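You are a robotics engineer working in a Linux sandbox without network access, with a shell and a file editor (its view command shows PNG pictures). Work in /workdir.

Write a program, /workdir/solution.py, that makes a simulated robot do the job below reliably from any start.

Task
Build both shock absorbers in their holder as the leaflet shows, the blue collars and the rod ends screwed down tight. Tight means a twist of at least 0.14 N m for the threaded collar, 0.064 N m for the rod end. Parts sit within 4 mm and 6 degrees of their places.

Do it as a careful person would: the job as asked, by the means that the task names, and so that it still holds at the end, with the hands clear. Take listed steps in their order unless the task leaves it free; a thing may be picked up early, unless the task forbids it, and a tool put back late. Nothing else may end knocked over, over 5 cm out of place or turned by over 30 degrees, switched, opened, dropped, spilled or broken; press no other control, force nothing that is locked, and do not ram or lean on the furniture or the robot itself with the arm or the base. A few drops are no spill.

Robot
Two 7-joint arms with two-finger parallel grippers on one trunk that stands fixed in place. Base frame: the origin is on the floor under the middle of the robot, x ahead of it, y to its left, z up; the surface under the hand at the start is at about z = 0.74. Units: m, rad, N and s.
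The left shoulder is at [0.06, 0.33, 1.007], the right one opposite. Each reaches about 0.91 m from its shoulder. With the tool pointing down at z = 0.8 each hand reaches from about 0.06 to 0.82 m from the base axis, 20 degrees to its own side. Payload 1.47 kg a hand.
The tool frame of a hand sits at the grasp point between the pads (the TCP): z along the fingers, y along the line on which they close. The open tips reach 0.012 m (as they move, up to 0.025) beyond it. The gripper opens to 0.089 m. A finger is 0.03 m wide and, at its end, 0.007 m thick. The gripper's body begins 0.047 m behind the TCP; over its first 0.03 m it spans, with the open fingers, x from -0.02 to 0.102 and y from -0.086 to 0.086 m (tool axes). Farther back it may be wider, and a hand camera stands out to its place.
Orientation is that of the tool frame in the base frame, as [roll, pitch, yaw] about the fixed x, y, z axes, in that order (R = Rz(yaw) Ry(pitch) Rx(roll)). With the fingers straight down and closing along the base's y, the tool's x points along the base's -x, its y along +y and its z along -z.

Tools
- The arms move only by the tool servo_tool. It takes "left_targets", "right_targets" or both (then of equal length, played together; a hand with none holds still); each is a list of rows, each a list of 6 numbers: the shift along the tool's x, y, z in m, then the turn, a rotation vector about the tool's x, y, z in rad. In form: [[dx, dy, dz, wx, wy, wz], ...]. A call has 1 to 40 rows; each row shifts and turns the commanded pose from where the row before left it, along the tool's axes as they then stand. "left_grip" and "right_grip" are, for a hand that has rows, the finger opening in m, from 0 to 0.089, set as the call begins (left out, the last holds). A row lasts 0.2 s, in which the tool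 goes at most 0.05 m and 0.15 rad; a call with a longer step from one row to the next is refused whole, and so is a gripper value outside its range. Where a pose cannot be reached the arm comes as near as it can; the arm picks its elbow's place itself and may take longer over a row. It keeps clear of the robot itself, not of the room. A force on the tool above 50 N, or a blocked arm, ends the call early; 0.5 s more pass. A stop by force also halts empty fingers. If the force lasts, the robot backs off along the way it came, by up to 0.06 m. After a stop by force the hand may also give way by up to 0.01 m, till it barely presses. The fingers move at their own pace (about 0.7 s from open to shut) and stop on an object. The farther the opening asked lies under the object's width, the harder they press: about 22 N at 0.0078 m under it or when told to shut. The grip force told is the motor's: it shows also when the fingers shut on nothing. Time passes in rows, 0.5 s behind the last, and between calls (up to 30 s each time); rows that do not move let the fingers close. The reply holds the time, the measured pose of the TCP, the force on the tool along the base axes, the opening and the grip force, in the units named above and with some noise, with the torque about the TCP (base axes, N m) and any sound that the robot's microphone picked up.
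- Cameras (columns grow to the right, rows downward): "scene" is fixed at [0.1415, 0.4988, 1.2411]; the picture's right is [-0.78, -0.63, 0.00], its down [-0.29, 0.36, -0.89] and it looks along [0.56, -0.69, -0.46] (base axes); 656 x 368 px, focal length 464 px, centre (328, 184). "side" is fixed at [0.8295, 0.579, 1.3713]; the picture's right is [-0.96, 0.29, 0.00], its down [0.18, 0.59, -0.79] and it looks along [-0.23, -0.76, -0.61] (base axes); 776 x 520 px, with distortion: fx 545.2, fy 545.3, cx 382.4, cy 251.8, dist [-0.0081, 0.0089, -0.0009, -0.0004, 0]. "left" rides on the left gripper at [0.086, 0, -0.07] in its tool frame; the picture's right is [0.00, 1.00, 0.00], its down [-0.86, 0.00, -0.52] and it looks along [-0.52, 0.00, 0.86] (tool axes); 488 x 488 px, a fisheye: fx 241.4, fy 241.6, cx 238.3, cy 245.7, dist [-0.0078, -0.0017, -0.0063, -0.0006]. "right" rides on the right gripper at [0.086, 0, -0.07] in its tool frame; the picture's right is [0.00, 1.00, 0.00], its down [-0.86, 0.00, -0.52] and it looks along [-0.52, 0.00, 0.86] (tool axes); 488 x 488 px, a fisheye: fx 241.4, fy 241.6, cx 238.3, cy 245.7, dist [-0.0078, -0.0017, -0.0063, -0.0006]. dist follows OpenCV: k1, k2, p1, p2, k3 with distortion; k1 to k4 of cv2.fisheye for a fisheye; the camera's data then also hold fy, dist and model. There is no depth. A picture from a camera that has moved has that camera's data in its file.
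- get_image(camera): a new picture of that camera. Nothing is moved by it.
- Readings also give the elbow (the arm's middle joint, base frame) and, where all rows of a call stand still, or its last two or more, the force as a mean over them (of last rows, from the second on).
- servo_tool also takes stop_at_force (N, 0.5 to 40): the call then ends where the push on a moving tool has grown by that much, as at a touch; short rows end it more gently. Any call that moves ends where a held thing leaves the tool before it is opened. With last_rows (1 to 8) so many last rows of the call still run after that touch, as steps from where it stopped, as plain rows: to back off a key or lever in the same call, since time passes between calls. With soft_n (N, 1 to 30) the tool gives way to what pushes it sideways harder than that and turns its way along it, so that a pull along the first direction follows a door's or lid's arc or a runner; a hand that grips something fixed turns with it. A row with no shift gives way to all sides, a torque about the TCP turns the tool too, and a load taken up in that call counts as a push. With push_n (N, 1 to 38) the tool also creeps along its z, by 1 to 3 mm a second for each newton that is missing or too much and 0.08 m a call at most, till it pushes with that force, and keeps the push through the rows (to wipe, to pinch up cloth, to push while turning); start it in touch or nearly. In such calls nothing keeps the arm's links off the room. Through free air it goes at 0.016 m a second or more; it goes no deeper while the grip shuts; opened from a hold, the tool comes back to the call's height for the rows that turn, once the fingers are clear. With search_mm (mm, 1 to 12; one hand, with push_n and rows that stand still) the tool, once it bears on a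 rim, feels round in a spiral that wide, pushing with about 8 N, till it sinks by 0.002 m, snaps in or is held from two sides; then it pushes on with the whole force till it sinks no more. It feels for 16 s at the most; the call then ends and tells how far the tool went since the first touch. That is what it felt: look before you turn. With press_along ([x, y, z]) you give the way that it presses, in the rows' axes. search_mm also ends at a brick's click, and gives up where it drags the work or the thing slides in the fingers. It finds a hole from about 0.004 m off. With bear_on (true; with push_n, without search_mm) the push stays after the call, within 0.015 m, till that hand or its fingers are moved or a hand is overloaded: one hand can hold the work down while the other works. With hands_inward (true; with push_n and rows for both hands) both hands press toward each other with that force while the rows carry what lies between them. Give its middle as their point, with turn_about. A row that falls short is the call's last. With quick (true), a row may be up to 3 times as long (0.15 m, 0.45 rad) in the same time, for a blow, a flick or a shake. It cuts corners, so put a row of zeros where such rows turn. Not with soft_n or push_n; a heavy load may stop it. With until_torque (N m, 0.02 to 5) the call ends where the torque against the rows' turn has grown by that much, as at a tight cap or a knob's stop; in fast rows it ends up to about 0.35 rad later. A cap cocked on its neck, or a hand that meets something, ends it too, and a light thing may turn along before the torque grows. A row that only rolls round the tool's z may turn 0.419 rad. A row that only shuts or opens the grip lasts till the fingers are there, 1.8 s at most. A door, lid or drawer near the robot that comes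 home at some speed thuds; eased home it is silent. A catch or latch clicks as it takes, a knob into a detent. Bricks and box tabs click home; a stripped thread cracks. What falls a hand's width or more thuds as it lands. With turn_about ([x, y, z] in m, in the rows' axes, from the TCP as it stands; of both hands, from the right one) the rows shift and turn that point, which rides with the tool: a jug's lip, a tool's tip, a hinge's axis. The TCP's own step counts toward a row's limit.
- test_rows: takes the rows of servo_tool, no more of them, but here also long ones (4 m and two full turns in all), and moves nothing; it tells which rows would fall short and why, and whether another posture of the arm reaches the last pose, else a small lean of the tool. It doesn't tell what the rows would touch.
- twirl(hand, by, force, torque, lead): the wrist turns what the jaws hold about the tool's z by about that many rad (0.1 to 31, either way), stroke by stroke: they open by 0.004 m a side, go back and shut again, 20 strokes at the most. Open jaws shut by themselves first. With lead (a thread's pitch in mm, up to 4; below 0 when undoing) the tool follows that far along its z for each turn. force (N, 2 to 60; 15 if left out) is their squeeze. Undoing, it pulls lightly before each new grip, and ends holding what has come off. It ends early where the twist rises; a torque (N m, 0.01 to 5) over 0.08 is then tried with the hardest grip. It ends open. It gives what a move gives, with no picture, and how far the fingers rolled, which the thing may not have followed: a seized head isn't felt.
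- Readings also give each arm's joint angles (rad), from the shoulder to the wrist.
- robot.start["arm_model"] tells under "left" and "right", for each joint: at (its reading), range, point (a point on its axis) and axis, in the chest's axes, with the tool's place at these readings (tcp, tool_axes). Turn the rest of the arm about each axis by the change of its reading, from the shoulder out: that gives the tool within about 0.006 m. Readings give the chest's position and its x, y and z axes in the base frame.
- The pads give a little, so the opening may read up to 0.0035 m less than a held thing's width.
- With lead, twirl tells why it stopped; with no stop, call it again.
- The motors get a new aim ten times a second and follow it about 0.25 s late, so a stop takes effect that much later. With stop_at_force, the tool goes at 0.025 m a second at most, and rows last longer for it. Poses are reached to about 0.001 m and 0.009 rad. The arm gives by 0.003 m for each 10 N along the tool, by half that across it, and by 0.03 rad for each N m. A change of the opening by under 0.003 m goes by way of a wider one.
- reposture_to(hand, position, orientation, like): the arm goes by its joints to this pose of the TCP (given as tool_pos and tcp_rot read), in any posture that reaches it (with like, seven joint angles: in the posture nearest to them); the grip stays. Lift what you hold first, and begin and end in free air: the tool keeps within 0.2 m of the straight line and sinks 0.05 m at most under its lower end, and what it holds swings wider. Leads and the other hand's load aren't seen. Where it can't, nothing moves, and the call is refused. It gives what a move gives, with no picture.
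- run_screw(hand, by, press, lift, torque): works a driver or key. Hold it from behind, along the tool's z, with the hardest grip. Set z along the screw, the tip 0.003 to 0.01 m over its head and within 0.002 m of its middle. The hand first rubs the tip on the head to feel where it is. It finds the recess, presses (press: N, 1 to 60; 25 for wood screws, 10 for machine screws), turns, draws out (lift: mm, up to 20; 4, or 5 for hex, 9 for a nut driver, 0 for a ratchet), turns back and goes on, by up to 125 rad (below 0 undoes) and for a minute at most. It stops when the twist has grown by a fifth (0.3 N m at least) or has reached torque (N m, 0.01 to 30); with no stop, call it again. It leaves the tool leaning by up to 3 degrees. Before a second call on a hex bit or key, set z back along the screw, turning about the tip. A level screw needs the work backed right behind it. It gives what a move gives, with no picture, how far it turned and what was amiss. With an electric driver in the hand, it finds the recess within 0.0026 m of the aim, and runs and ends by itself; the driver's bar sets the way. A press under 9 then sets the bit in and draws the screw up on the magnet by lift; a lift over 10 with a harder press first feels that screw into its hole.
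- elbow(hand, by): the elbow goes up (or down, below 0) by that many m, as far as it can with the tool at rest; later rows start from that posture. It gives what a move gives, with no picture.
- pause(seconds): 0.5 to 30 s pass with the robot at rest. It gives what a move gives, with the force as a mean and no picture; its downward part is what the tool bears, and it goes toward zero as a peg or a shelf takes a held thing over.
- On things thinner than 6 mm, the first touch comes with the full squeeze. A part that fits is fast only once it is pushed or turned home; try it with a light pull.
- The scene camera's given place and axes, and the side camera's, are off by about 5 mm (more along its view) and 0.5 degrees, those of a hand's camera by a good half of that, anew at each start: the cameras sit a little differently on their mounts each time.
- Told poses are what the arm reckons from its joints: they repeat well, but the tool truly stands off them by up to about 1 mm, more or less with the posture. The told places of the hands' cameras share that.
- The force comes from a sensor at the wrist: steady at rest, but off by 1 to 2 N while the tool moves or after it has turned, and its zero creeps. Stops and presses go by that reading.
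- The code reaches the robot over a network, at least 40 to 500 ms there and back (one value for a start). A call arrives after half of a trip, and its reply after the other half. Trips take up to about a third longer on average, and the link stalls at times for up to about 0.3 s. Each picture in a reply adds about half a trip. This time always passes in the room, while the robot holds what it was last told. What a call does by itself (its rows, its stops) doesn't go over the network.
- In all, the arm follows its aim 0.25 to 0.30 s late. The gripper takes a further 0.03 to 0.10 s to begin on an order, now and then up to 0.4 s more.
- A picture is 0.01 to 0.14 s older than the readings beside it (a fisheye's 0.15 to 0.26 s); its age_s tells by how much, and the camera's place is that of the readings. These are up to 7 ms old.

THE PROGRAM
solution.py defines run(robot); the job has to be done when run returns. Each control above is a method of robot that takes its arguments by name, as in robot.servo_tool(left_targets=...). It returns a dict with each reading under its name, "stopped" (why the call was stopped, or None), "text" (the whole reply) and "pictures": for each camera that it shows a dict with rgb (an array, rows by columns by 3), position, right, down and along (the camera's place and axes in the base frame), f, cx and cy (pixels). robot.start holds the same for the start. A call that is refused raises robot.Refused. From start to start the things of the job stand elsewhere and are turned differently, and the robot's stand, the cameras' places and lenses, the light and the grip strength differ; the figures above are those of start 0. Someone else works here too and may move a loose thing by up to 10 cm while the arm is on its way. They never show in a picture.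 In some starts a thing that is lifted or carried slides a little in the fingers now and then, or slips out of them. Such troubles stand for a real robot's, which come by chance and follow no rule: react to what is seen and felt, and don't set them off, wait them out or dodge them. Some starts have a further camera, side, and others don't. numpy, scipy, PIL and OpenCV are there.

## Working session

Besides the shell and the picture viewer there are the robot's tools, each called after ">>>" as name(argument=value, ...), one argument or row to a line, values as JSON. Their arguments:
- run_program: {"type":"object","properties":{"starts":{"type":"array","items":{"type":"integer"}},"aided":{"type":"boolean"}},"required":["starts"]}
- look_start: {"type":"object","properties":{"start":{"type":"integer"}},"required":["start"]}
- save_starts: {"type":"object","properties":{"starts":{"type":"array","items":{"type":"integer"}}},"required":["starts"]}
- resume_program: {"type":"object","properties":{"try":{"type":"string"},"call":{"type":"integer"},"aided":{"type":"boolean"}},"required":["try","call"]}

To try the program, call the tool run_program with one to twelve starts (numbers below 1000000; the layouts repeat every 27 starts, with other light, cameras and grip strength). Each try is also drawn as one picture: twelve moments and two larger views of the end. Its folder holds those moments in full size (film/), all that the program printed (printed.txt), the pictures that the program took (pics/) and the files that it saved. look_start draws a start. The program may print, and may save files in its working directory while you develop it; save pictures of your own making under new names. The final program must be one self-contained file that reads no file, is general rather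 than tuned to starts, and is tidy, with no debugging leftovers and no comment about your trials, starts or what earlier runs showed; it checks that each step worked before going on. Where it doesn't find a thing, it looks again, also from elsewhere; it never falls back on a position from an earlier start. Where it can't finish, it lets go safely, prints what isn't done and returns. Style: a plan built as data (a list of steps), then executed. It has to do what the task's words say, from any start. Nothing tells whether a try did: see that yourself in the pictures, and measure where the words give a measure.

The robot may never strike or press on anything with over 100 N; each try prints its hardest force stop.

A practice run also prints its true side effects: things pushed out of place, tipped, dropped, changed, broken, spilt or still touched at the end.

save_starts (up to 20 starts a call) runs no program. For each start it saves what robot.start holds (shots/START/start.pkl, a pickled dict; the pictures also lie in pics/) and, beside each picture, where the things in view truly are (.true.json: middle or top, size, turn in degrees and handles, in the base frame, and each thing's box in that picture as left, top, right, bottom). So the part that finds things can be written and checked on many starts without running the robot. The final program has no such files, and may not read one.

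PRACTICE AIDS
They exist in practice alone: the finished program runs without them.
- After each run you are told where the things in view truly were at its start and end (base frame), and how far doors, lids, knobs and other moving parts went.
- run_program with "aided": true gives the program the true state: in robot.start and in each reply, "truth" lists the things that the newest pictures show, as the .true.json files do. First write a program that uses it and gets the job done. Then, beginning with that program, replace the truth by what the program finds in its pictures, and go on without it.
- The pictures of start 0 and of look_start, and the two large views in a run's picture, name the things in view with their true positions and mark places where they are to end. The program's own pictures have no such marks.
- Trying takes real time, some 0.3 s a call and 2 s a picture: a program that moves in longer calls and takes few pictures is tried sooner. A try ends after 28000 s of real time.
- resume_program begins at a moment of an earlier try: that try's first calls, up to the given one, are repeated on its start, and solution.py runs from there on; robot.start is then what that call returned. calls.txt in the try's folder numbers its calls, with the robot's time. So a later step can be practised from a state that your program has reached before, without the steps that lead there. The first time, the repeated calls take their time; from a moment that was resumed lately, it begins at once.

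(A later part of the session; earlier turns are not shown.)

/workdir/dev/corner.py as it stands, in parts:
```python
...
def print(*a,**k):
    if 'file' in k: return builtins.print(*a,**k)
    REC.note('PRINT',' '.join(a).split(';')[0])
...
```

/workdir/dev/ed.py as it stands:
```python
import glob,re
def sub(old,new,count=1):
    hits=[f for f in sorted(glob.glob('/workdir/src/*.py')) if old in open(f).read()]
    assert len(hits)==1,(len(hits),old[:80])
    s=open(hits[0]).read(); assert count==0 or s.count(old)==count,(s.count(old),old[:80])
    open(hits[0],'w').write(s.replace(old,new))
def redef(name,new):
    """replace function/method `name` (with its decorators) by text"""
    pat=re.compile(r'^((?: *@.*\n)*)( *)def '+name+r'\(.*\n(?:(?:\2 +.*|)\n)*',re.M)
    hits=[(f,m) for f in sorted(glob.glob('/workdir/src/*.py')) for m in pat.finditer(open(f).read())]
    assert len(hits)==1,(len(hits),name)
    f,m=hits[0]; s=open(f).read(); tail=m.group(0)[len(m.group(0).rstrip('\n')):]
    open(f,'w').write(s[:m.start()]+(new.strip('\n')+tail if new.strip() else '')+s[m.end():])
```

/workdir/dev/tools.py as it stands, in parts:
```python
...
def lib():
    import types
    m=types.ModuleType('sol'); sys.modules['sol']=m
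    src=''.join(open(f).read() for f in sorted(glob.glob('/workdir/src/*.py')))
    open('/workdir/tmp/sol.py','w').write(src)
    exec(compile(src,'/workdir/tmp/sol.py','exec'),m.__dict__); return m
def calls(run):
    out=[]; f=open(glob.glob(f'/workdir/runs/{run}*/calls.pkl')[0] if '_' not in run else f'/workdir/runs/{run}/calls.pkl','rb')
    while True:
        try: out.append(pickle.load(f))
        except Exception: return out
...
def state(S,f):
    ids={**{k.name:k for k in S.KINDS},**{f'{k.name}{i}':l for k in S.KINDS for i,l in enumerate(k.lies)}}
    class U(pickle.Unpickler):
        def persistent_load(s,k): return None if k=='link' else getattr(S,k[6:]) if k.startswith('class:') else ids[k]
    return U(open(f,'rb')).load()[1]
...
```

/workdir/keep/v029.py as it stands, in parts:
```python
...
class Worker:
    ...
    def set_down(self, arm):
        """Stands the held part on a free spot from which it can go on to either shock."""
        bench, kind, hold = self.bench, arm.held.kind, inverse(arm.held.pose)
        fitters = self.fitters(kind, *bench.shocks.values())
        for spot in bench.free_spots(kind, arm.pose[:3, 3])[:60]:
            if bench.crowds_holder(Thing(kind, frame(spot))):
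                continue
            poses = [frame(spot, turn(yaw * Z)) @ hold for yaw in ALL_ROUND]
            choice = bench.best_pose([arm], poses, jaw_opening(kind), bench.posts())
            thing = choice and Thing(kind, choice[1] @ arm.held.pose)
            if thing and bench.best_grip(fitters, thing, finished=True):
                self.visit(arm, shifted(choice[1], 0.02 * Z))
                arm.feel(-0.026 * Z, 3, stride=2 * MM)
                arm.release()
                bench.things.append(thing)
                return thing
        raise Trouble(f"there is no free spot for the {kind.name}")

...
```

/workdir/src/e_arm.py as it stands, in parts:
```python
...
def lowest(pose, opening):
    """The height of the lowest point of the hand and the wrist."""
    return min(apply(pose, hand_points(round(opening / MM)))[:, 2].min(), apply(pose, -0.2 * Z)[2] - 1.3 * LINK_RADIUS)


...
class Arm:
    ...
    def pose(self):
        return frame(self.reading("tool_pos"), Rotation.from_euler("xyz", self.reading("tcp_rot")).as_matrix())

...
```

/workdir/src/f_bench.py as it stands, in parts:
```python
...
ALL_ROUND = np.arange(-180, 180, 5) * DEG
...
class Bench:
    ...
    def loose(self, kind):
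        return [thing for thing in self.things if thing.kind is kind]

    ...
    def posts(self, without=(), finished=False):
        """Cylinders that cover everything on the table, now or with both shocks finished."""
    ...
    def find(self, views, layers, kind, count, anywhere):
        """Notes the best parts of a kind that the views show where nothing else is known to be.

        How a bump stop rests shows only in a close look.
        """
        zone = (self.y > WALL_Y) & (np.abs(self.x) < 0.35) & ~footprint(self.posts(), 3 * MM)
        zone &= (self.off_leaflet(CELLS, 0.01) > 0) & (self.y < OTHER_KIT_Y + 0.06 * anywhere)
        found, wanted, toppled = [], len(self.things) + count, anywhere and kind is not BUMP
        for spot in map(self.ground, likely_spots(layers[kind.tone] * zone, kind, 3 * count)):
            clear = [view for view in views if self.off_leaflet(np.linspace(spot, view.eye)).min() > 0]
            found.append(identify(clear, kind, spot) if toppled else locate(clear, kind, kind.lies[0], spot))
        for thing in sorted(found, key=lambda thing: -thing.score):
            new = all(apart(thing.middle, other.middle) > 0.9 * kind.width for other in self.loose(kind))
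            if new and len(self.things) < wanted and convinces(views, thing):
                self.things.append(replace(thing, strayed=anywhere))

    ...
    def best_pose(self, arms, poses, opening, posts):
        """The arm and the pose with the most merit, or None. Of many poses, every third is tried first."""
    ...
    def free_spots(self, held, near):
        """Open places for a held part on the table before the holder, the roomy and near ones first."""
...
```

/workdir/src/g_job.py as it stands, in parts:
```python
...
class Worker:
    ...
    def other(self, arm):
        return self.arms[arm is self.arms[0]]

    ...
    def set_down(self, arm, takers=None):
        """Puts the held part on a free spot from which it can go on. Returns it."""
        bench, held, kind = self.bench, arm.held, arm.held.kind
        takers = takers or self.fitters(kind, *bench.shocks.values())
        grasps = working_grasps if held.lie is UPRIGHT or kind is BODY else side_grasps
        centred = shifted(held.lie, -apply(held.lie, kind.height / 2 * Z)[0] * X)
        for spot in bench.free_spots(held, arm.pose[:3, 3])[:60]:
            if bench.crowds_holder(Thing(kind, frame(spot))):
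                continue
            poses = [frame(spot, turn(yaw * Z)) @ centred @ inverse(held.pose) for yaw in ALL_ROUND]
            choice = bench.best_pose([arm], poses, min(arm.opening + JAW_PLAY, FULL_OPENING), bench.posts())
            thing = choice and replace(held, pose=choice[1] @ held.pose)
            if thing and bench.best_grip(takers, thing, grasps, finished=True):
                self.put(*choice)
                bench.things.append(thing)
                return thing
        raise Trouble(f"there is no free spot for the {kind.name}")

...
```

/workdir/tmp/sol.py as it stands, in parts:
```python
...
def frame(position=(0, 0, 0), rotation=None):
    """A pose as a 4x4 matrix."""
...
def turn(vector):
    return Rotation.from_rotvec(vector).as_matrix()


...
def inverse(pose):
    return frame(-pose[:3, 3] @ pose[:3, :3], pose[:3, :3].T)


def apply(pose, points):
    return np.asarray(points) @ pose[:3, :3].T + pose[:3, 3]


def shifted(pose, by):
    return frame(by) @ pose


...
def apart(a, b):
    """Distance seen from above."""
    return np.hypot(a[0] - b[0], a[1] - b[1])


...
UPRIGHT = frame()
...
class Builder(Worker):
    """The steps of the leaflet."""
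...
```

>>> run_program(
  starts=[200,320,321,322,323,324,325,326,327,328],
  aided=true,
)

```text
start 200: the program ran to its end; ended at 1377 s after 559 calls; force stops 2, the hardest at 50 N; side effects: none; picture: runs/036_start200/film.png
truly, at the start (base frame, m): shock body middle [0.586, 0.085, 0.762], turned -70.0 degrees; preload spacer middle [0.732, 0.109, 0.744], turned 49.0 degrees; bump stop middle [0.712, 0.032, 0.746], turned -87.0 degrees; coil spring middle [0.762, -0.098, 0.777], turned -5.0 degrees; spring cup middle [0.538, 0.193, 0.746], turned -83.0 degrees; shock body middle [0.593, -0.23, 0.762], turned -91.0 degrees; preload spacer middle [0.694, -0.262, 0.744], turned 100.0 degrees; bump stop middle [0.771, -0.157, 0.746], turned 180.0 degrees; coil spring middle [0.687, -0.131, 0.777], turned -9.0 degrees; spring cup middle [0.448, -0.155, 0.746], turned -128.0 degrees; threaded collar middle [0.584, 0.296, 0.744], turned -25.0 degrees; rod end middle [0.728, -0.027, 0.756], turned -78.0 degrees; threaded collar middle [0.471, -0.037, 0.744], turned -89.0 degrees; rod end middle [0.783, -0.262, 0.756], turned -16.0 degrees; shock rest middle [0.573, 0.08, 0.752], turned -70.0 degrees; speed controller middle [0.58, 0.35, 0.75], turned -90.0 degrees
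truly, at the end (base frame, m): shock body middle [0.63, -0.018, 0.812], turned 87.0 degrees; preload spacer middle [0.63, -0.017, 0.784], turned 35.0 degrees; bump stop middle [0.63, -0.018, 0.839], turned -116.0 degrees; coil spring middle [0.63, -0.101, 0.826], turned -124.0 degrees; spring cup middle [0.63, -0.018, 0.865], turned -38.0 degrees; shock body middle [0.63, -0.102, 0.812], turned 87.0 degrees; preload spacer middle [0.631, -0.102, 0.784], turned 116.0 degrees; bump stop middle [0.63, -0.102, 0.839], turned 61.0 degrees; coil spring middle [0.629, -0.018, 0.826], turned 82.0 degrees; spring cup middle [0.63, -0.101, 0.865], turned -85.0 degrees; threaded collar middle [0.63, -0.018, 0.776], turned 137.0 degrees; rod end middle [0.63, -0.018, 0.888], turned -51.0 degrees; threaded collar middle [0.63, -0.102, 0.776], turned 61.0 degrees; rod end middle [0.63, -0.102, 0.888], turned -62.0 degrees; post collar middle [0.525, 0.405, 0.744], turned -90.0 degrees; narrow foam wheel middle [0.565, 0.455, 0.765], turned 0.0 degrees
Both shock absorbers are built.

start 320: the program ran to its end; ended at 1892 s after 867 calls; force stops 1, the hardest at 50 N; side effects: none; picture: runs/036_start320/film.png
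truly, at the start (base frame, m): shock body middle [0.51, -0.042, 0.762], turned -111.0 degrees; preload spacer middle [0.635, 0.272, 0.744], turned 157.0 degrees; bump stop middle [0.648, 0.12, 0.746], turned 76.0 degrees; coil spring middle [0.748, 0.001, 0.777], turned 25.0 degrees; spring cup middle [0.696, 0.094, 0.746], turned -1.0 degrees; shock body middle [0.594, -0.228, 0.762], turned -77.0 degrees; preload spacer middle [0.453, -0.31, 0.744], turned 73.0 degrees; bump stop middle [0.694, -0.409, 0.746], turned 115.0 degrees; coil spring middle [0.537, -0.365, 0.777], turned -95.0 degrees; spring cup middle [0.75, -0.177, 0.746], turned -98.0 degrees; threaded collar middle [0.598, 0.148, 0.744], turned -16.0 degrees; rod end middle [0.672, 0.163, 0.756], turned -133.0 degrees; threaded collar middle [0.718, -0.116, 0.744], turned -73.0 degrees; rod end middle [0.664, -0.355, 0.756], turned -107.0 degrees; shock rest middle [0.497, -0.037, 0.752], turned -111.0 degrees; shock rest middle [0.581, -0.231, 0.752], turned -77.0 degrees
truly, at the end (base frame, m): shock body middle [0.63, -0.018, 0.812], turned 90.0 degrees; preload spacer middle [0.631, -0.018, 0.784], turned 160.0 degrees; bump stop middle [0.63, -0.018, 0.839], turned 49.0 degrees; coil spring middle [0.63, -0.017, 0.826], turned 14.0 degrees; spring cup middle [0.631, -0.018, 0.865], turned -11.0 degrees; shock body middle [0.63, -0.102, 0.812], turned 88.0 degrees; preload spacer middle [0.63, -0.102, 0.784], turned -93.0 degrees; bump stop middle [0.63, -0.102, 0.839], turned 126.0 degrees; coil spring middle [0.63, -0.102, 0.826], turned 114.0 degrees; spring cup middle [0.63, -0.102, 0.865], turned 73.0 degrees; threaded collar middle [0.63, -0.018, 0.776], turned 5.0 degrees; rod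 end middle [0.63, -0.018, 0.888], turned 98.0 degrees; threaded collar middle [0.63, -0.102, 0.776], turned -89.0 degrees; rod end middle [0.63, -0.102, 0.888], turned 120.0 degrees; post collar middle [0.525, 0.405, 0.744], turned -90.0 degrees; speed controller middle [0.58, 0.35, 0.75], turned -90.0 degrees
Both shock absorbers are built.

start 321: the program ran to its end; ended at 757 s after 379 calls; force stops 1, the hardest at 50 N; side effects: none; picture: runs/036_start321/film.png
truly, at the start (base frame, m): shock body middle [0.597, 0.06, 0.762], turned -61.0 degrees; preload spacer middle [0.656, 0.178, 0.744], turned -76.0 degrees; bump stop middle [0.377, 0.184, 0.746], turned 32.0 degrees; coil spring middle [0.568, 0.185, 0.777], turned -49.0 degrees; spring cup middle [0.604, 0.274, 0.746], turned -135.0 degrees; shock body middle [0.668, -0.191, 0.762], turned -83.0 degrees; preload spacer middle [0.566, -0.277, 0.744], turned 29.0 degrees; bump stop middle [0.483, -0.103, 0.746], turned -14.0 degrees; coil spring middle [0.486, -0.283, 0.777], turned 85.0 degrees; spring cup middle [0.546, -0.029, 0.746], turned -113.0 degrees; threaded collar middle [0.723, -0.009, 0.744], turned 19.0 degrees; rod end middle [0.813, 0.275, 0.756], turned -173.0 degrees; threaded collar middle [0.804, -0.363, 0.744], turned 170.0 degrees; rod end middle [0.748, -0.114, 0.756], turned 89.0 degrees; shock rest middle [0.585, 0.053, 0.752], turned -61.0 degrees; speed controller middle [0.58, 0.35, 0.75], turned -90.0 degrees
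truly, at the end (base frame, m): shock body middle [0.63, -0.018, 0.812], turned 85.0 degrees; preload spacer middle [0.63, -0.018, 0.784], turned -61.0 degrees; bump stop middle [0.582, 0.124, 0.748], turned 118.0 degrees; coil spring middle [0.568, 0.185, 0.777], turned -49.0 degrees; spring cup middle [0.604, 0.274, 0.746], turned -135.0 degrees; shock body middle [0.63, -0.101, 0.812], turned 85.0 degrees; preload spacer middle [0.63, -0.102, 0.784], turned -16.0 degrees; bump stop middle [0.483, -0.103, 0.746], turned -14.0 degrees; coil spring middle [0.486, -0.283, 0.777], turned 85.0 degrees; spring cup middle [0.546, -0.029, 0.746], turned -113.0 degrees; threaded collar middle [0.63, -0.018, 0.776], turned 14.0 degrees; rod end middle [0.813, 0.275, 0.756], turned -173.0 degrees; threaded collar middle [0.63, -0.101, 0.776], turned -74.0 degrees; rod end middle [0.49, -0.179, 0.756], turned 12.0 degrees; post collar middle [0.525, 0.405, 0.744], turned -90.0 degrees; narrow foam wheel middle [0.565, 0.455, 0.765], turned 0.0 degrees
Not done: fit the left bump stop

start 322: the program ran to its end; ended at 1985 s after 770 calls; force stops 0; side effects: none; picture: runs/036_start322/film.png
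truly, at the start (base frame, m): shock body middle [0.663, 0.122, 0.762], turned -75.0 degrees; preload spacer middle [0.654, 0.225, 0.744], turned -82.0 degrees; bump stop middle [0.697, 0.281, 0.746], turned -164.0 degrees; coil spring middle [0.676, -0.13, 0.777], turned 131.0 degrees; spring cup middle [0.477, 0.192, 0.746], turned -2.0 degrees; shock body middle [0.525, -0.177, 0.762], turned -94.0 degrees; preload spacer middle [0.563, -0.369, 0.744], turned 60.0 degrees; bump stop middle [0.793, -0.36, 0.746], turned 131.0 degrees; coil spring middle [0.549, 0.017, 0.777], turned -142.0 degrees; spring cup middle [0.51, -0.281, 0.746], turned 110.0 degrees; threaded collar middle [0.499, -0.076, 0.744], turned 147.0 degrees; rod end middle [0.564, 0.126, 0.756], turned -177.0 degrees; threaded collar middle [0.662, -0.221, 0.744], turned -95.0 degrees; rod end middle [0.685, -0.273, 0.756], turned -167.0 degrees; shock rest middle [0.512, -0.176, 0.752], turned -94.0 degrees; shock rest middle [0.65, 0.118, 0.752], turned -75.0 degrees
truly, at the end (base frame, m): shock body middle [0.63, -0.018, 0.812], turned 86.0 degrees; preload spacer middle [0.63, -0.018, 0.784], turned -70.0 degrees; bump stop middle [0.63, -0.018, 0.839], turned -149.0 degrees; coil spring middle [0.629, -0.101, 0.826], turned 26.0 degrees; spring cup middle [0.63, -0.018, 0.865], turned -150.0 degrees; shock body middle [0.63, -0.102, 0.812], turned 87.0 degrees; preload spacer middle [0.63, -0.102, 0.784], turned -102.0 degrees; bump stop middle [0.63, -0.102, 0.839], turned 119.0 degrees; coil spring middle [0.63, -0.019, 0.826], turned -61.0 degrees; spring cup middle [0.63, -0.102, 0.865], turned -36.0 degrees; threaded collar middle [0.63, -0.018, 0.776], turned 45.0 degrees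; rod end middle [0.63, -0.018, 0.888], turned 64.0 degrees; threaded collar middle [0.63, -0.102, 0.776], turned -131.0 degrees; rod end middle [0.63, -0.102, 0.888], turned -53.0 degrees; post collar middle [0.525, 0.405, 0.744], turned -90.0 degrees; narrow foam wheel middle [0.565, 0.455, 0.765], turned 0.0 degrees
Both shock absorbers are built.

start 323: the program ran to its end; ended at 1861 s after 867 calls; force stops 0; side effects: none; picture: runs/036_start323/film.png
truly, at the start (base frame, m): shock body middle [0.607, 0.118, 0.762], turned -75.0 degrees; preload spacer middle [0.625, 0.252, 0.744], turned -25.0 degrees; bump stop middle [0.514, 0.004, 0.746], turned -82.0 degrees; coil spring middle [0.764, 0.117, 0.777], turned 82.0 degrees; spring cup middle [0.514, -0.05, 0.746], turned 146.0 degrees; shock body middle [0.628, -0.227, 0.762], turned -115.0 degrees; preload spacer middle [0.52, -0.378, 0.744], turned 72.0 degrees; bump stop middle [0.761, -0.209, 0.746], turned 174.0 degrees; coil spring middle [0.718, 0.034, 0.777], turned 29.0 degrees; spring cup middle [0.676, -0.333, 0.746], turned -89.0 degrees; threaded collar middle [0.685, 0.244, 0.744], turned 12.0 degrees; rod end middle [0.735, -0.139, 0.756], turned 139.0 degrees; threaded collar middle [0.495, -0.294, 0.744], turned -153.0 degrees; rod end middle [0.687, -0.4, 0.756], turned 61.0 degrees; shock rest middle [0.615, -0.221, 0.752], turned -115.0 degrees; shock rest middle [0.593, 0.115, 0.752], turned -75.0 degrees
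truly, at the end (base frame, m): shock body middle [0.63, -0.018, 0.812], turned 87.0 degrees; preload spacer middle [0.63, -0.018, 0.784], turned -9.0 degrees; bump stop middle [0.63, -0.018, 0.839], turned -19.0 degrees; coil spring middle [0.63, -0.017, 0.826], turned -35.0 degrees; spring cup middle [0.63, -0.017, 0.865], turned 51.0 degrees; shock body middle [0.63, -0.101, 0.812], turned 87.0 degrees; preload spacer middle [0.63, -0.101, 0.784], turned -60.0 degrees; bump stop middle [0.63, -0.101, 0.839], turned -97.0 degrees; coil spring middle [0.631, -0.101, 0.826], turned 112.0 degrees; spring cup middle [0.631, -0.101, 0.865], turned -88.0 degrees; threaded collar middle [0.63, -0.018, 0.776], turned -31.0 degrees; rod end middle [0.63, -0.018, 0.888], turned -80.0 degrees; threaded collar middle [0.63, -0.101, 0.776], turned 101.0 degrees; rod end middle [0.63, -0.101, 0.888], turned -3.0 degrees; post collar middle [0.525, 0.405, 0.744], turned -90.0 degrees; narrow foam wheel middle [0.565, 0.455, 0.765], turned 0.0 degrees
Both shock absorbers are built.

start 324: the program ran to its end; ended at 3663 s after 1721 calls; force stops 0; side effects: coilover spring on the floor; picture: runs/036_start324/film.png
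truly, at the start (base frame, m): shock body middle [0.711, 0.054, 0.762], turned -110.0 degrees; preload spacer middle [0.613, 0.204, 0.744], turned 114.0 degrees; bump stop middle [0.754, -0.077, 0.746], turned -107.0 degrees; coil spring middle [0.776, -0.193, 0.777], turned 152.0 degrees; spring cup middle [0.768, -0.136, 0.746], turned -163.0 degrees; shock body middle [0.683, -0.274, 0.762], turned -94.0 degrees; preload spacer middle [0.712, -0.393, 0.744], turned 88.0 degrees; bump stop middle [0.636, -0.355, 0.746], turned 178.0 degrees; coil spring middle [0.507, -0.209, 0.777], turned 133.0 degrees; spring cup middle [0.708, -0.482, 0.746], turned 76.0 degrees; threaded collar middle [0.552, -0.053, 0.744], turned -106.0 degrees; rod end middle [0.717, 0.226, 0.756], turned -29.0 degrees; threaded collar middle [0.622, -0.147, 0.744], turned 53.0 degrees; rod end middle [0.532, -0.267, 0.756], turned 53.0 degrees; shock rest middle [0.669, -0.273, 0.752], turned -94.0 degrees
truly, at the end (base frame, m): shock body middle [0.68, -0.067, 0.812], turned -94.0 degrees; preload spacer middle [0.68, -0.067, 0.784], turned 144.0 degrees; bump stop middle [0.68, -0.067, 0.839], turned -90.0 degrees; coil spring middle [0.673, -0.511, 0.015], turned -40.0 degrees; spring cup middle [0.441, -0.149, 0.746], turned 30.0 degrees; shock body middle [0.68, -0.151, 0.812], turned 86.0 degrees; preload spacer middle [0.68, -0.151, 0.784], turned -123.0 degrees; bump stop middle [0.681, -0.151, 0.839], turned -1.0 degrees; coil spring middle [0.68, -0.067, 0.826], turned 176.0 degrees; spring cup middle [0.708, -0.482, 0.746], turned 76.0 degrees; threaded collar middle [0.68, -0.067, 0.776], turned -80.0 degrees; rod end middle [0.717, 0.226, 0.756], turned -29.0 degrees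; threaded collar middle [0.68, -0.151, 0.776], turned 144.0 degrees; rod end middle [0.532, -0.267, 0.756], turned 53.0 degrees; post collar middle [0.575, 0.355, 0.744], turned -90.0 degrees; narrow foam wheel middle [0.615, 0.405, 0.765], turned 0.0 degrees
Not done: fit the right coil spring

start 325: the program ran to its end; ended at 1384 s after 591 calls; force stops 0; side effects: none; picture: runs/036_start325/film.png
truly, at the start (base frame, m): shock body middle [0.621, 0.073, 0.762], turned -91.0 degrees; preload spacer middle [0.71, -0.023, 0.744], turned 129.0 degrees; bump stop middle [0.606, 0.13, 0.746], turned 43.0 degrees; coil spring middle [0.567, 0.186, 0.777], turned 68.0 degrees; spring cup middle [0.658, 0.17, 0.746], turned -169.0 degrees; shock body middle [0.674, -0.186, 0.762], turned -90.0 degrees; preload spacer middle [0.644, -0.278, 0.744], turned 32.0 degrees; bump stop middle [0.557, -0.324, 0.746], turned 161.0 degrees; coil spring middle [0.62, -0.34, 0.777], turned 168.0 degrees; spring cup middle [0.501, -0.056, 0.746], turned -41.0 degrees; threaded collar middle [0.431, -0.017, 0.744], turned -178.0 degrees; rod end middle [0.759, 0.158, 0.756], turned -66.0 degrees; threaded collar middle [0.577, -0.068, 0.744], turned -114.0 degrees; rod end middle [0.716, -0.129, 0.756], turned 146.0 degrees; shock rest middle [0.66, -0.186, 0.752], turned -90.0 degrees; shock rest middle [0.607, 0.073, 0.752], turned -91.0 degrees
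truly, at the end (base frame, m): shock body middle [0.63, -0.018, 0.812], turned 88.0 degrees; preload spacer middle [0.63, -0.018, 0.784], turned 15.0 degrees; bump stop middle [0.63, -0.018, 0.839], turned -94.0 degrees; coil spring middle [0.631, -0.018, 0.826], turned 99.0 degrees; spring cup middle [0.63, -0.018, 0.865], turned -171.0 degrees; shock body middle [0.63, -0.102, 0.812], turned 87.0 degrees; preload spacer middle [0.63, -0.102, 0.784], turned 167.0 degrees; bump stop middle [0.63, -0.102, 0.839], turned 18.0 degrees; coil spring middle [0.629, -0.102, 0.826], turned -9.0 degrees; spring cup middle [0.63, -0.102, 0.865], turned -8.0 degrees; threaded collar middle [0.63, -0.018, 0.776], turned -105.0 degrees; rod end middle [0.63, -0.018, 0.888], turned -116.0 degrees; threaded collar middle [0.63, -0.102, 0.776], turned -106.0 degrees; rod end middle [0.63, -0.102, 0.888], turned -64.0 degrees; speed controller middle [0.58, 0.35, 0.75], turned -90.0 degrees; battery brace middle [0.7, 0.325, 0.746], turned 0.0 degrees
Both shock absorbers are built.

start 326: the program ran to its end; ended at 1869 s after 683 calls; force stops 1, the hardest at 50 N; side effects: none; picture: runs/036_start326/film.png
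truly, at the start (base frame, m): shock body middle [0.525, 0.011, 0.762], turned -117.0 degrees; preload spacer middle [0.73, -0.213, 0.744], turned 6.0 degrees; bump stop middle [0.538, -0.097, 0.746], turned -63.0 degrees; coil spring middle [0.728, 0.089, 0.777], turned 150.0 degrees; spring cup middle [0.582, 0.107, 0.746], turned -145.0 degrees; shock body middle [0.584, -0.28, 0.762], turned -83.0 degrees; preload spacer middle [0.642, -0.468, 0.744], turned 84.0 degrees; bump stop middle [0.805, -0.372, 0.746], turned 100.0 degrees; coil spring middle [0.528, -0.361, 0.777], turned 17.0 degrees; spring cup middle [0.699, -0.281, 0.746], turned -152.0 degrees; threaded collar middle [0.532, -0.148, 0.744], turned 39.0 degrees; rod end middle [0.529, 0.138, 0.756], turned -99.0 degrees; threaded collar middle [0.647, -0.393, 0.744], turned 49.0 degrees; rod end middle [0.592, -0.424, 0.756], turned 167.0 degrees; shock rest middle [0.57, -0.282, 0.752], turned -83.0 degrees; shock rest middle [0.512, 0.017, 0.752], turned -117.0 degrees
truly, at the end (base frame, m): shock body middle [0.63, -0.068, 0.812], turned 87.0 degrees; preload spacer middle [0.63, -0.068, 0.784], turned -98.0 degrees; bump stop middle [0.63, -0.068, 0.839], turned -171.0 degrees; coil spring middle [0.63, -0.067, 0.826], turned 136.0 degrees; spring cup middle [0.63, -0.068, 0.865], turned -173.0 degrees; shock body middle [0.63, -0.152, 0.812], turned 88.0 degrees; preload spacer middle [0.63, -0.152, 0.784], turned -80.0 degrees; bump stop middle [0.63, -0.152, 0.839], turned -19.0 degrees; coil spring middle [0.629, -0.152, 0.826], turned -19.0 degrees; spring cup middle [0.63, -0.152, 0.865], turned 75.0 degrees; threaded collar middle [0.63, -0.068, 0.776], turned 78.0 degrees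; rod end middle [0.63, -0.068, 0.888], turned -49.0 degrees; threaded collar middle [0.63, -0.152, 0.776], turned -146.0 degrees; rod end middle [0.63, -0.152, 0.888], turned -62.0 degrees; post collar middle [0.525, 0.355, 0.744], turned -90.0 degrees; chock middle [0.565, 0.405, 0.744], turned -90.0 degrees
Both shock absorbers are built.

start 327: the program ran to its end; ended at 1640 s after 634 calls; force stops 0; side effects: none; picture: runs/036_start327/film.png
truly, at the start (base frame, m): shock body middle [0.68, 0.053, 0.762], turned -112.0 degrees; preload spacer middle [0.576, -0.02, 0.744], turned 81.0 degrees; bump stop middle [0.503, -0.006, 0.746], turned -172.0 degrees; coil spring middle [0.576, 0.199, 0.777], turned 45.0 degrees; spring cup middle [0.75, -0.189, 0.746], turned 168.0 degrees; shock body middle [0.52, -0.193, 0.762], turned -115.0 degrees; preload spacer middle [0.533, -0.276, 0.744], turned 152.0 degrees; bump stop middle [0.693, -0.139, 0.746], turned -92.0 degrees; coil spring middle [0.742, -0.242, 0.777], turned -169.0 degrees; spring cup middle [0.678, -0.26, 0.746], turned 133.0 degrees; threaded collar middle [0.728, -0.026, 0.744], turned 75.0 degrees; rod end middle [0.67, 0.236, 0.756], turned 168.0 degrees; threaded collar middle [0.563, -0.089, 0.744], turned -140.0 degrees; rod end middle [0.466, -0.026, 0.756], turned -65.0 degrees; shock rest middle [0.508, -0.187, 0.752], turned -115.0 degrees; speed controller middle [0.58, 0.35, 0.75], turned -90.0 degrees
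truly, at the end (base frame, m): shock body middle [0.63, -0.018, 0.812], turned 87.0 degrees; preload spacer middle [0.63, -0.018, 0.784], turned -10.0 degrees; bump stop middle [0.63, -0.018, 0.839], turned 66.0 degrees; coil spring middle [0.63, -0.017, 0.826], turned 72.0 degrees; spring cup middle [0.63, -0.102, 0.865], turned 170.0 degrees; shock body middle [0.63, -0.102, 0.812], turned 87.0 degrees; preload spacer middle [0.63, -0.102, 0.784], turned -26.0 degrees; bump stop middle [0.63, -0.102, 0.839], turned 136.0 degrees; coil spring middle [0.631, -0.101, 0.826], turned 73.0 degrees; spring cup middle [0.63, -0.018, 0.865], turned 25.0 degrees; threaded collar middle [0.63, -0.018, 0.776], turned -62.0 degrees; rod end middle [0.63, -0.018, 0.888], turned -119.0 degrees; threaded collar middle [0.63, -0.102, 0.776], turned -139.0 degrees; rod end middle [0.63, -0.102, 0.888], turned -59.0 degrees; post collar middle [0.525, 0.405, 0.744], turned -90.0 degrees; speed controller middle [0.58, 0.35, 0.75], turned -90.0 degrees
Both shock absorbers are built.

start 328: the program ran to its end; ended at 1399 s after 584 calls; force stops 1, the hardest at 50 N; side effects: none; picture: runs/036_start328/film.png
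truly, at the start (base frame, m): shock body middle [0.651, 0.073, 0.762], turned -77.0 degrees; preload spacer middle [0.844, 0.217, 0.744], turned 132.0 degrees; bump stop middle [0.648, 0.168, 0.746], turned 35.0 degrees; coil spring middle [0.439, -0.047, 0.777], turned -117.0 degrees; spring cup middle [0.441, 0.251, 0.746], turned -13.0 degrees; shock body middle [0.584, -0.237, 0.762], turned -66.0 degrees; preload spacer middle [0.741, -0.249, 0.744], turned 95.0 degrees; bump stop middle [0.537, -0.035, 0.746], turned -178.0 degrees; coil spring middle [0.742, -0.386, 0.777], turned -115.0 degrees; spring cup middle [0.442, -0.372, 0.746], turned -84.0 degrees; threaded collar middle [0.593, 0.18, 0.744], turned 82.0 degrees; rod end middle [0.642, -0.072, 0.76], turned 65.0 degrees; threaded collar middle [0.735, -0.029, 0.744], turned 19.0 degrees; rod end middle [0.678, -0.174, 0.756], turned -21.0 degrees; shock rest middle [0.571, -0.243, 0.752], turned -66.0 degrees; shock rest middle [0.638, 0.07, 0.752], turned -77.0 degrees
truly, at the end (base frame, m): shock body middle [0.63, -0.018, 0.812], turned 86.0 degrees; preload spacer middle [0.63, -0.018, 0.784], turned 84.0 degrees; bump stop middle [0.63, -0.018, 0.839], turned 33.0 degrees; coil spring middle [0.631, -0.018, 0.826], turned -62.0 degrees; spring cup middle [0.63, -0.018, 0.865], turned -82.0 degrees; shock body middle [0.63, -0.102, 0.812], turned 85.0 degrees; preload spacer middle [0.63, -0.102, 0.784], turned 104.0 degrees; bump stop middle [0.63, -0.101, 0.839], turned -4.0 degrees; coil spring middle [0.63, -0.102, 0.826], turned -120.0 degrees; spring cup middle [0.63, -0.102, 0.865], turned 136.0 degrees; threaded collar middle [0.63, -0.018, 0.776], turned 79.0 degrees; rod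 end middle [0.63, -0.018, 0.888], turned 132.0 degrees; threaded collar middle [0.63, -0.102, 0.776], turned 104.0 degrees; rod end middle [0.63, -0.102, 0.888], turned 128.0 degrees; post collar middle [0.525, 0.405, 0.744], turned -90.0 degrees; narrow foam wheel middle [0.565, 0.455, 0.765], turned 0.0 degrees
Both shock absorbers are built.
```

```bash
cd /workdir; ./dg 036; grep -h "DROP" runs/036*/calls.log | wc -l; sed -n '/===== fit the left bump/,$p' runs/036_start321/calls.log | grep -v "^# fit\|get_image" | grep "^#\|grip" | cut -c1-190 | uniq | tail -32 | head -26; sed -n '/===== fit the right coil/,$p' runs/036_start324/calls.log | grep "DROP\|FOUND\|PICK" | cut -c1-170
```

```text
200: OK;
320: [D body];2x body slip;body did not go into its socket;bump stop sits badly in the fingers;bump stop has something beside it that stops the fingers;[spring];[spring cup];spring cup was upside down;spring cup slip;rod end sits badly in the fingers;OK;
321: [bump stop];bump stop lies on its side;12x there is no free spot for the bump stop;FAIL: fit the left bump stop;
322: body slip;[rod end];body did not go into its socket;[spring cup];spring cup was upside down;[rod end];OK;
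323: [spring];[body];spring gone;body did not go into its socket;[collar];collar was upside down;[bump stop];spring cup gone;[spring cup];spring cup was upside down;OK;
324: [spring];[body];5x body did not go into its socket;collar gone;5x no spring was found;spring gone;3x no spring was found;spring gone;2x no spring was found;FAIL: fit the right spring;
325: [spacer];[bump stop];[rod end];OK;
326: [spring];body slip;body had to be pulled into the open;collar gone;bump stop sits badly in the fingers;[rod end];OK;
327: [body];body did not go into its socket;OK;
328: [spring cup];spring cup was upside down;OK;
21
# ===== fit the left bump stop (after call 330)
333 t675.1 servo l n=1 grip=0.0288 p[382.5,186.7,802.6] az-150.1 l39.7 F[2.9,2.0,-0.5] T[-0.25,0.39,0.04] w28.9/0.0 stops so far=1, the hardest at 50 N
# sight bump stop True [377.2, 183.6, 740.0] z[0.0, 0.0, 1.0] yaw0.0 err[0.2, -0.4, 0.0] true yaw32.0 tilt0
337 t679.0 servo l n=1 grip=0.0 p[382.8,186.8,770.6] az-150.1 l39.8 F[0.0,0.0,-0.1] T[0.0,0.02,0.0] w15.5/28.0 stops so far=1, the hardest at 50 N
# DROP bump stop 0.49 [515.2, 94.5, 832.9] z[-0.059, -0.087, 0.994] yaw28.8
340 t683.4 servo l n=2 grip=0.0195 p[516.2,98.4,884.4] az-122.4 l35.8 F[-1.2,-1.2,0.3] T[0.18,-0.18,0.02] w19.6/0.2 stops so far=1, the hardest at 50 N
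342 t685.6 servo l n=1 grip=0.0 p[516.9,98.6,915.0] az-122.4 l35.8 F[-1.3,-1.1,0.1] T[0.15,-0.17,0.03] w0.0/22.2 stops so far=1, the hardest at 50 N
# PRINT fit the left bump stop: the bump stop has slipped out of the left hand
343 t686.7 servo l n=1 grip=0.012 p[516.9,98.6,915.0] az-122.4 l35.8 F[-1.3,-1.0,0.2] T[0.15,-0.17,0.03] w11.8/0.2 stops so far=1, the hardest at 50 N
346 t691.0 servo l n=1 grip=0.0 p[485.1,160.0,919.9] az-69.7 l20.0 F[-3.1,-2.3,1.4] T[0.41,-0.44,0.16] w0.0/22.5 stops so far=1, the hardest at 50 N
# FOUND bump stop [582.8, 125.0, 740.0] z[0.0, 0.0, 1.0] yaw0.0 0.72 err[0.8, -0.0, -2.0] true yaw118.0 tilt90
362 t720.7 servo l n=1 grip=0.0288 p[581.2,118.8,803.2] az74.9 l40.1 F[-2.1,-2.2,1.5] T[0.1,-0.23,-0.17] w28.9/0.1 stops so far=1, the hardest at 50 N
# identify bump stop 0.86
# PRINT fit the left bump stop: the bump stop lies on its side
# PICK bump stop side_grasps
366 t730.1 servo l n=1 grip=0.0288 p[572.7,119.5,806.2] az-153.1 l37.0 F[2.5,1.8,1.6] T[-0.27,0.4,-0.06] w28.9/0.0 stops so far=1, the hardest at 50 N
# sight bump stop True [576.1, 121.6, 747.6] z[0.891, 0.454, 0.0] yaw0.0 err[-0.6, -0.7, -0.4] true yaw118.0 tilt90
370 t734.2 servo l n=1 grip=0.0 p[572.6,119.4,770.8] az-153.1 l37.0 F[0.0,0.0,0.1] T[0.01,0.01,0.0] w15.5/27.9 stops so far=1, the hardest at 50 N
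# PRINT fit the left bump stop: there is no free spot for the bump stop
# ===== put down what is held (after call 371)
# PRINT put down what is held: there is no free spot for the bump stop
# ===== take the hands away (after call 371)
374 t753.0 servo l n=1 grip=0.0275 p[572.8,119.8,770.4] az-153.1 l37.0 F[-0.1,0.2,-0.1] T[0.0,-0.02,-0.02] w27.8/0.1 stops so far=1, the hardest at 50 N
# PRINT Not done: fit the left bump stop
# FOUND coil spring [680.1, -65.3, 744.0] z[0.0, 0.0, 1.0] yaw0.0 0.5 err[0.1, 1.7, -44.5] true yaw176.0 tilt0
# PICK coil spring carrying_grasps
# FOUND coil spring [680.6, -64.3, 744.0] z[0.0, 0.0, 1.0] yaw0.0 0.51 err[0.6, 2.7, -44.5] true yaw176.0 tilt0
# PICK coil spring carrying_grasps
```

```bash
cd /workdir && for r in 200 320 321 326 328; do grep -n -B2 "above 50\|50 N" runs/036_start$r/calls.log | cut -c1-260; done | head -30
```

```text
260-208 t420.0 servo r n=1 grip=0.041 p[629.0,-12.5,802.2] az-75.1 l39.8 F[-0.2,-0.1,0.0] T[0.02,-0.02,0.02] w40.3/0.0
261-209 t423.1 servo r n=12 p[624.4,-16.3,802.0] az-4.9 l40.2 F[-0.4,-0.1,0.4] T[0.01,0.0,0.01] w40.3/0.0
262:210 t424.4 servo r n=1 grip=0.0325 p[625.6,-17.1,804.2] az-5.2 l40.4 F[0.3,-0.4,2.7] T[-0.04,-0.09,-0.03] w34.5/4.6 stopped=stopped in row 1 (right hand): the force on the tool passed its limit at 50 N (the readings are from after the stop); the commanded 
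263:211 t427.9 servo r n=14 until_torque=0.168 grip=0.0 p[628.7,-12.4,802.0] az-75.0 l40.2 F[-0.6,-1.8,4.4] T[-0.04,-0.02,0.02] w34.5/27.9 stops so far=1, the hardest at 50 N
264:212 t429.4 servo r n=1 grip=0.041 p[628.6,-12.5,801.9] az-74.8 l40.1 F[-0.2,-0.5,-0.5] T[0.0,-0.02,0.02] w41.2/0.0 stops so far=1, the hardest at 50 N
265:213 t432.6 servo r n=12 p[624.1,-18.0,800.1] az-4.8 l40.0 F[0.1,0.1,-0.4] T[-0.01,-0.02,-0.01] w41.2/0.1 stops so far=1, the hardest at 50 N
266:214 t433.5 servo r n=1 p[624.9,-15.8,801.2] az-4.8 l39.9 F[0.1,0.0,0.0] T[-0.01,0.01,0.01] w41.2/0.0 stops so far=1, the hardest at 50 N
267:215 t434.6 servo r n=1 grip=0.0325 p[625.3,-17.0,801.3] az-4.9 l40.0 F[0.8,-2.0,0.1] T[-0.06,-0.06,0.01] w34.8/5.5 stops so far=1, the hardest at 50 N
268:216 t438.1 servo r n=14 until_torque=0.168 grip=0.0 p[628.8,-12.7,801.5] az-74.9 l40.0 F[0.3,-2.9,0.8] T[-0.1,-0.06,0.05] w34.8/25.3 stops so far=1, the hardest at 50 N
269:217 t439.1 servo r n=1 grip=0.041 p[628.9,-11.6,800.5] az-74.9 l40.0 F[-0.2,-0.1,0.1] T[0.04,-0.02,0.03] w40.9/0.0 stops so far=1, the hardest at 50 N
270:218 t442.3 servo r n=12 p[624.7,-16.4,801.5] az-5.1 l39.9 F[-0.2,0.3,0.1] T[-0.04,-0.01,-0.02] w40.9/0.1 stops so far=1, the hardest at 50 N
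271:219 t443.5 servo r n=1 grip=0.0325 p[625.0,-17.0,800.7] az-5.2 l39.9 F[0.0,-0.8,0.3] T[-0.03,0.0,0.0] w33.9/4.5 stops so far=1, the hardest at 50 N
272:220 t447.0 servo r n=14 until_torque=0.168 grip=0.0 p[628.5,-12.5,800.4] az-75.2 l39.6 F[-0.3,-1.5,0.6] T[-0.09,-0.01,0.03] w33.9/26.1 stops so far=1, the hardest at 50 N
273:221 t448.1 servo r n=1 grip=0.041 p[628.5,-11.9,800.4] az-75.2 l39.6 F[-0.2,-0.2,-0.2] T[0.0,-0.03,0.02] w41.2/0.1 stops so far=1, the hardest at 50 N
274:222 t451.1 servo r n=12 p[624.3,-17.0,800.8] az-5.1 l39.9 F[-0.7,0.4,-0.1] T[-0.05,-0.08,-0.01] w41.2/0.0 stops so far=1, the hardest at 50 N
275:223 t452.1 servo r n=1 grip=0.0325 p[624.8,-17.2,800.8] az-5.3 l40.0 F[-0.1,1.0,-0.1] T[0.06,0.01,0.0] w34.5/5.7 stopped=stopped in row 1 (right hand): the force on the tool passed its limit at 50 N (the readings are from after the stop); the commanded pos
276:224 t455.6 servo r n=14 until_torque=0.168 grip=0.0 p[628.6,-13.3,801.7] az-75.0 l39.9 F[-2.4,-0.9,1.0] T[0.0,0.12,0.03] w34.5/27.6 stops so far=2, the hardest at 50 N
277:225 t456.7 servo r n=1 grip=0.041 p[629.4,-13.2,802.5] az-75.0 l40.0 F[-0.2,-0.2,-0.4] T[-0.01,-0.02,0.04] w41.2/0.0 stops so far=2, the hardest at 50 N
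278:226 t459.8 servo r n=12 p[624.2,-17.6,801.3] az-5.0 l39.9 F[-0.2,-0.2,0.2] T[0.02,0.0,0.02] w41.2/0.1 stops so far=2, the hardest at 50 N
279:227 t460.9 servo r n=1 grip=0.0325 p[624.8,-18.0,801.5] az-5.1 l39.9 F[0.2,0.5,-0.1] T[0.02,-0.02,0.02] w34.8/6.2 stops so far=2, the hardest at 50 N
280:228 t462.9 servo r n=14 until_torque=0.168 grip=0.0 p[625.9,-15.6,801.2] az-32.6 l39.9 F[-0.1,-0.4,0.1] T[0.0,-0.01,0.01] w34.8/26.1 stopped=stopped in row 6 (right hand): the torque grew by the amount asked; the commanded pose is now the measured one stop
281:229 t464.0 servo r n=1 grip=0.041 p[625.9,-15.6,801.2] az-32.6 l39.9 F[-0.2,-0.3,0.0] T[0.05,-0.03,0.04] w40.9/0.1 stops so far=2, the hardest at 50 N
282:230 t465.5 servo r n=4 p[624.3,-17.8,801.8] az-4.8 l40.4 F[0.0,0.1,0.6] T[0.0,0.05,0.0] w40.9/0.0 stops so far=2, the hardest at 50 N
283:231 t466.6 servo r n=1 grip=0.0325 p[623.9,-17.5,801.5] az-4.9 l40.1 F[-0.1,0.0,0.1] T[-0.01,-0.03,-0.01] w34.8/7.7 stops so far=2, the hardest at 50 N
284:232 t467.9 servo r n=3 grip=0.0 p[624.1,-16.8,801.7] az-8.8 l40.1 F[-0.2,0.1,-0.2] T[0.05,-0.03,0.03] w34.5/26.2 stops so far=2, the hardest at 50 N
285:233 t469.2 servo r n=3 grip=0.0 p[624.2,-16.5,801.8] az-11.3 l40.0 F[-0.4,-0.1,0.3] T[0.03,-0.01,0.09] w33.9/24.7 stops so far=2, the hardest at 50 N
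286:234 t470.5 servo r n=3 grip=0.0 p[624.4,-16.4,801.8] az-13.5 l40.1 F[-0.1,-0.6,0.1] T[0.0,-0.05,0.15] w33.6/24.4 stops so far=2, the hardest at 50 N
287:235 t471.8 servo r n=3 grip=0.0 p[624.3,-16.2,801.8] az-15.7 l40.2 F[-0.5,-1.1,0.4] T[0.02,-0.02,0.25] w33.6/24.7 stops so far=2, the hardest at 50 N
288:236 t472.9 servo r n=1 grip=0.041 p[624.3,-16.0,801.8] az-16.2 l40.2 F[0.2,-0.1,-0.2] T[0.02,0.0,0.01] w40.9/0.0 stops so far=2, the hardest at 50 N
289:237 t475.2 servo r n=8 p[623.8,-16.0,920.6] az-16.2 l40.2 F[0.0,-0.2,0.2] T[0.05,0.03,0.03] w40.9/0.0 stops so far=2, the hardest at 50 N
```

```bash
cd /workdir && grep -h -o "n=[0-9]* [a-z_=0-9. ]*p.*passed its limit at [0-9]* N" runs/0{28,29,30,31,32,36}_*/calls.log | sed -E 's/ p\[.*limit at//' | sort | uniq -c; ls runs/036_start321/state*; cat > tmp/fs.py <<'E'
from tools import *
S=lib(); globals().update({k:v for k,v in vars(S).items() if not k.startswith('__')})
st=state(S,'runs/036_start321/state371.pkl'); st0=state(S,'runs/036_start321/state330.pkl')
class R: start=calls('036_start321')[0][2]
B=Builder(R); B.bench=b=st['bench']; arm=B.arms[0]; held=arm.held=st['arms'][0].held; print(held.pose.round(3),held.lie is UPRIGHT)
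spots=b.free_spots(held,np.array([.572,.119,.77])); print(len(spots))
for i,spot in enumerate(spots):
    poses=[frame(spot,turn(y*Z))@inverse(held.pose) for y in ALL_ROUND]
    c=b.best_pose([arm],poses,.029,b.posts())
    print(f'{spot[0]:.2f},{spot[1]:.2f}' if c else '.',end=' ')
print(lowest(poses[0],.029), np.degrees(np.arccos(-poses[0][2,2])))
E
./py tmp/fs.py
```

```text
     22 n=1 grip=0.0325 50 N
      1 n=14 until_torque=0.168 grip=0.0 50 N
runs/036_start321/state0.pkl
runs/036_start321/state113.pkl
runs/036_start321/state131.pkl
runs/036_start321/state212.pkl
runs/036_start321/state229.pkl
runs/036_start321/state294.pkl
runs/036_start321/state312.pkl
runs/036_start321/state330.pkl
runs/036_start321/state371.pkl
runs/036_start321/state41.pkl
runs/036_start321/state53.pkl
runs/036_start321/state83.pkl
[[-0.602  0.001  0.798  0.001]
 [-0.001  1.    -0.003  0.   ]
 [-0.798 -0.003 -0.602  0.028]
 [ 0.     0.     0.     1.   ]] True
210
. . . . . . . . . . . . . . . . . . . . . . . . . . . . . . . . . . . . . . . . . . . . . . . . . . . . . . . . . . . . . . . . . . . . . . . . . . . . . . . . . . . . . . . . . . . . . . . . . . . . . . . . . . . . . . . . . . . . . . . . . . . . . . . . . . . . . . . . . . . . . . . . . . . . . . . . . . . . . . . . . . . . . . . . . . . . . . . . . . . . . . . . . . . . . . . . . . . . . . . . . . . . . . . . . . 0.7290317702868149 52.9872278838291
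```

```bash
cd /workdir && cat > tmp/e.py <<'E'
from ed import *
sub('''        centred = shifted(held.lie, -apply(held.lie, kind.height / 2 * Z)[0] * X)
''','''        hold = shifted(held.lie, -apply(held.lie, kind.height / 2 * Z)[0] * X) @ inverse(held.pose)
        hold = shifted(hold, -min(lowest(hold, arm.opening), 0.0) * Z)
''')
sub("turn(yaw * Z)) @ centred @ inverse(held.pose) for","turn(yaw * Z)) @ hold for")
sub('''            new = all(apart(thing.middle, other.middle) > 0.9 * kind.width for other in self.loose(kind))
''','''            known = [other.middle for other in self.loose(kind)] + built_in
            new = all(apart(thing.middle, place) > 0.9 * kind.width for place in known)
''')
sub('''        for thing in sorted(found, key=lambda thing: -thing.score):
''','''        built_in = [shock.foot for shock in self.shocks.values() if kind in shock.parts]
        for thing in sorted(found, key=lambda thing: -thing.score):
''')
E
./py tmp/e.py && ./fin; sed -n '/===== stand the/,/===== fit the left collar/p' runs/036_start324/calls.log | grep "DROP\|FOUND\|PRINT\|=====\|# hold" | cut -c1-150 | awk '!/# hold/ || ++n%4==0' | head -30; grep "DROP coil" runs/036_start324/calls.log;  grep "FOUND coil" runs/036_start324/calls.log | head -3
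```

```text
unused ['__call__'] 1883
# ===== stand the right body (after call 114)
# ===== stand the left body (after call 177)
# DROP shock body 0.84 [510.4, 48.8, 889.0] z[0.7, -0.614, 0.364] yaw66.5
# PRINT stand the left body: the shock body has slipped out of the left hand
# FOUND shock body [476.8, -83.6, 750.9] z[0.96, 0.276, 0.049] yaw-163.7 0.71 err[0.1, 1.0, 2.1] true yaw43.0 tilt92
# hold shock body [683.6, -66.1, 783.9] z[-0.034, -0.003, 0.999] yaw0.4 err[0.3, -0.4, -1.1] true yaw2.0 tilt1
# PRINT stand the left body: the body did not go into its socket
# hold shock body [510.2, 39.0, 919.7] z[0.658, -0.391, 0.644] yaw83.0 err[0.3, 1.8, -0.1] true yaw116.0 tilt51
# PRINT stand the left body: the body did not go into its socket
# hold shock body [511.5, 38.9, 919.9] z[0.004, -0.449, 0.894] yaw77.8 err[0.8, 1.9, -2.2] true yaw171.0 tilt26
# hold shock body [682.0, -70.0, 781.0] z[-0.013, 0.018, 1.0] yaw-1.8 err[0.2, 0.3, -3.0] true yaw81.0 tilt1
# PRINT stand the left body: the body did not go into its socket
# hold shock body [684.3, -67.3, 784.2] z[-0.063, 0.017, 0.998] yaw3.8 err[0.0, -0.1, -1.9] true yaw148.0 tilt3
# PRINT stand the left body: the body did not go into its socket
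# hold shock body [510.9, 38.5, 919.5] z[0.656, -0.385, 0.65] yaw83.2 err[-0.2, 1.8, 0.0] true yaw-71.0 tilt51
# PRINT stand the left body: the body did not go into its socket
# hold shock body [511.6, 38.6, 920.1] z[-0.022, -0.446, 0.895] yaw75.8 err[1.1, 1.7, -1.0] true yaw-13.0 tilt26
# ===== fit the left collar (after call 732)
# DROP coil spring 0.68 [488.8, -227.0, 842.7] z[0.717, -0.556, 0.42] yaw-125.5
# FOUND coil spring [680.1, -65.3, 744.0] z[0.0, 0.0, 1.0] yaw0.0 0.5 err[0.1, 1.7, -44.5] true yaw176.0 tilt0
# FOUND coil spring [680.6, -64.3, 744.0] z[0.0, 0.0, 1.0] yaw0.0 0.51 err[0.6, 2.7, -44.5] true yaw176.0 tilt0
```

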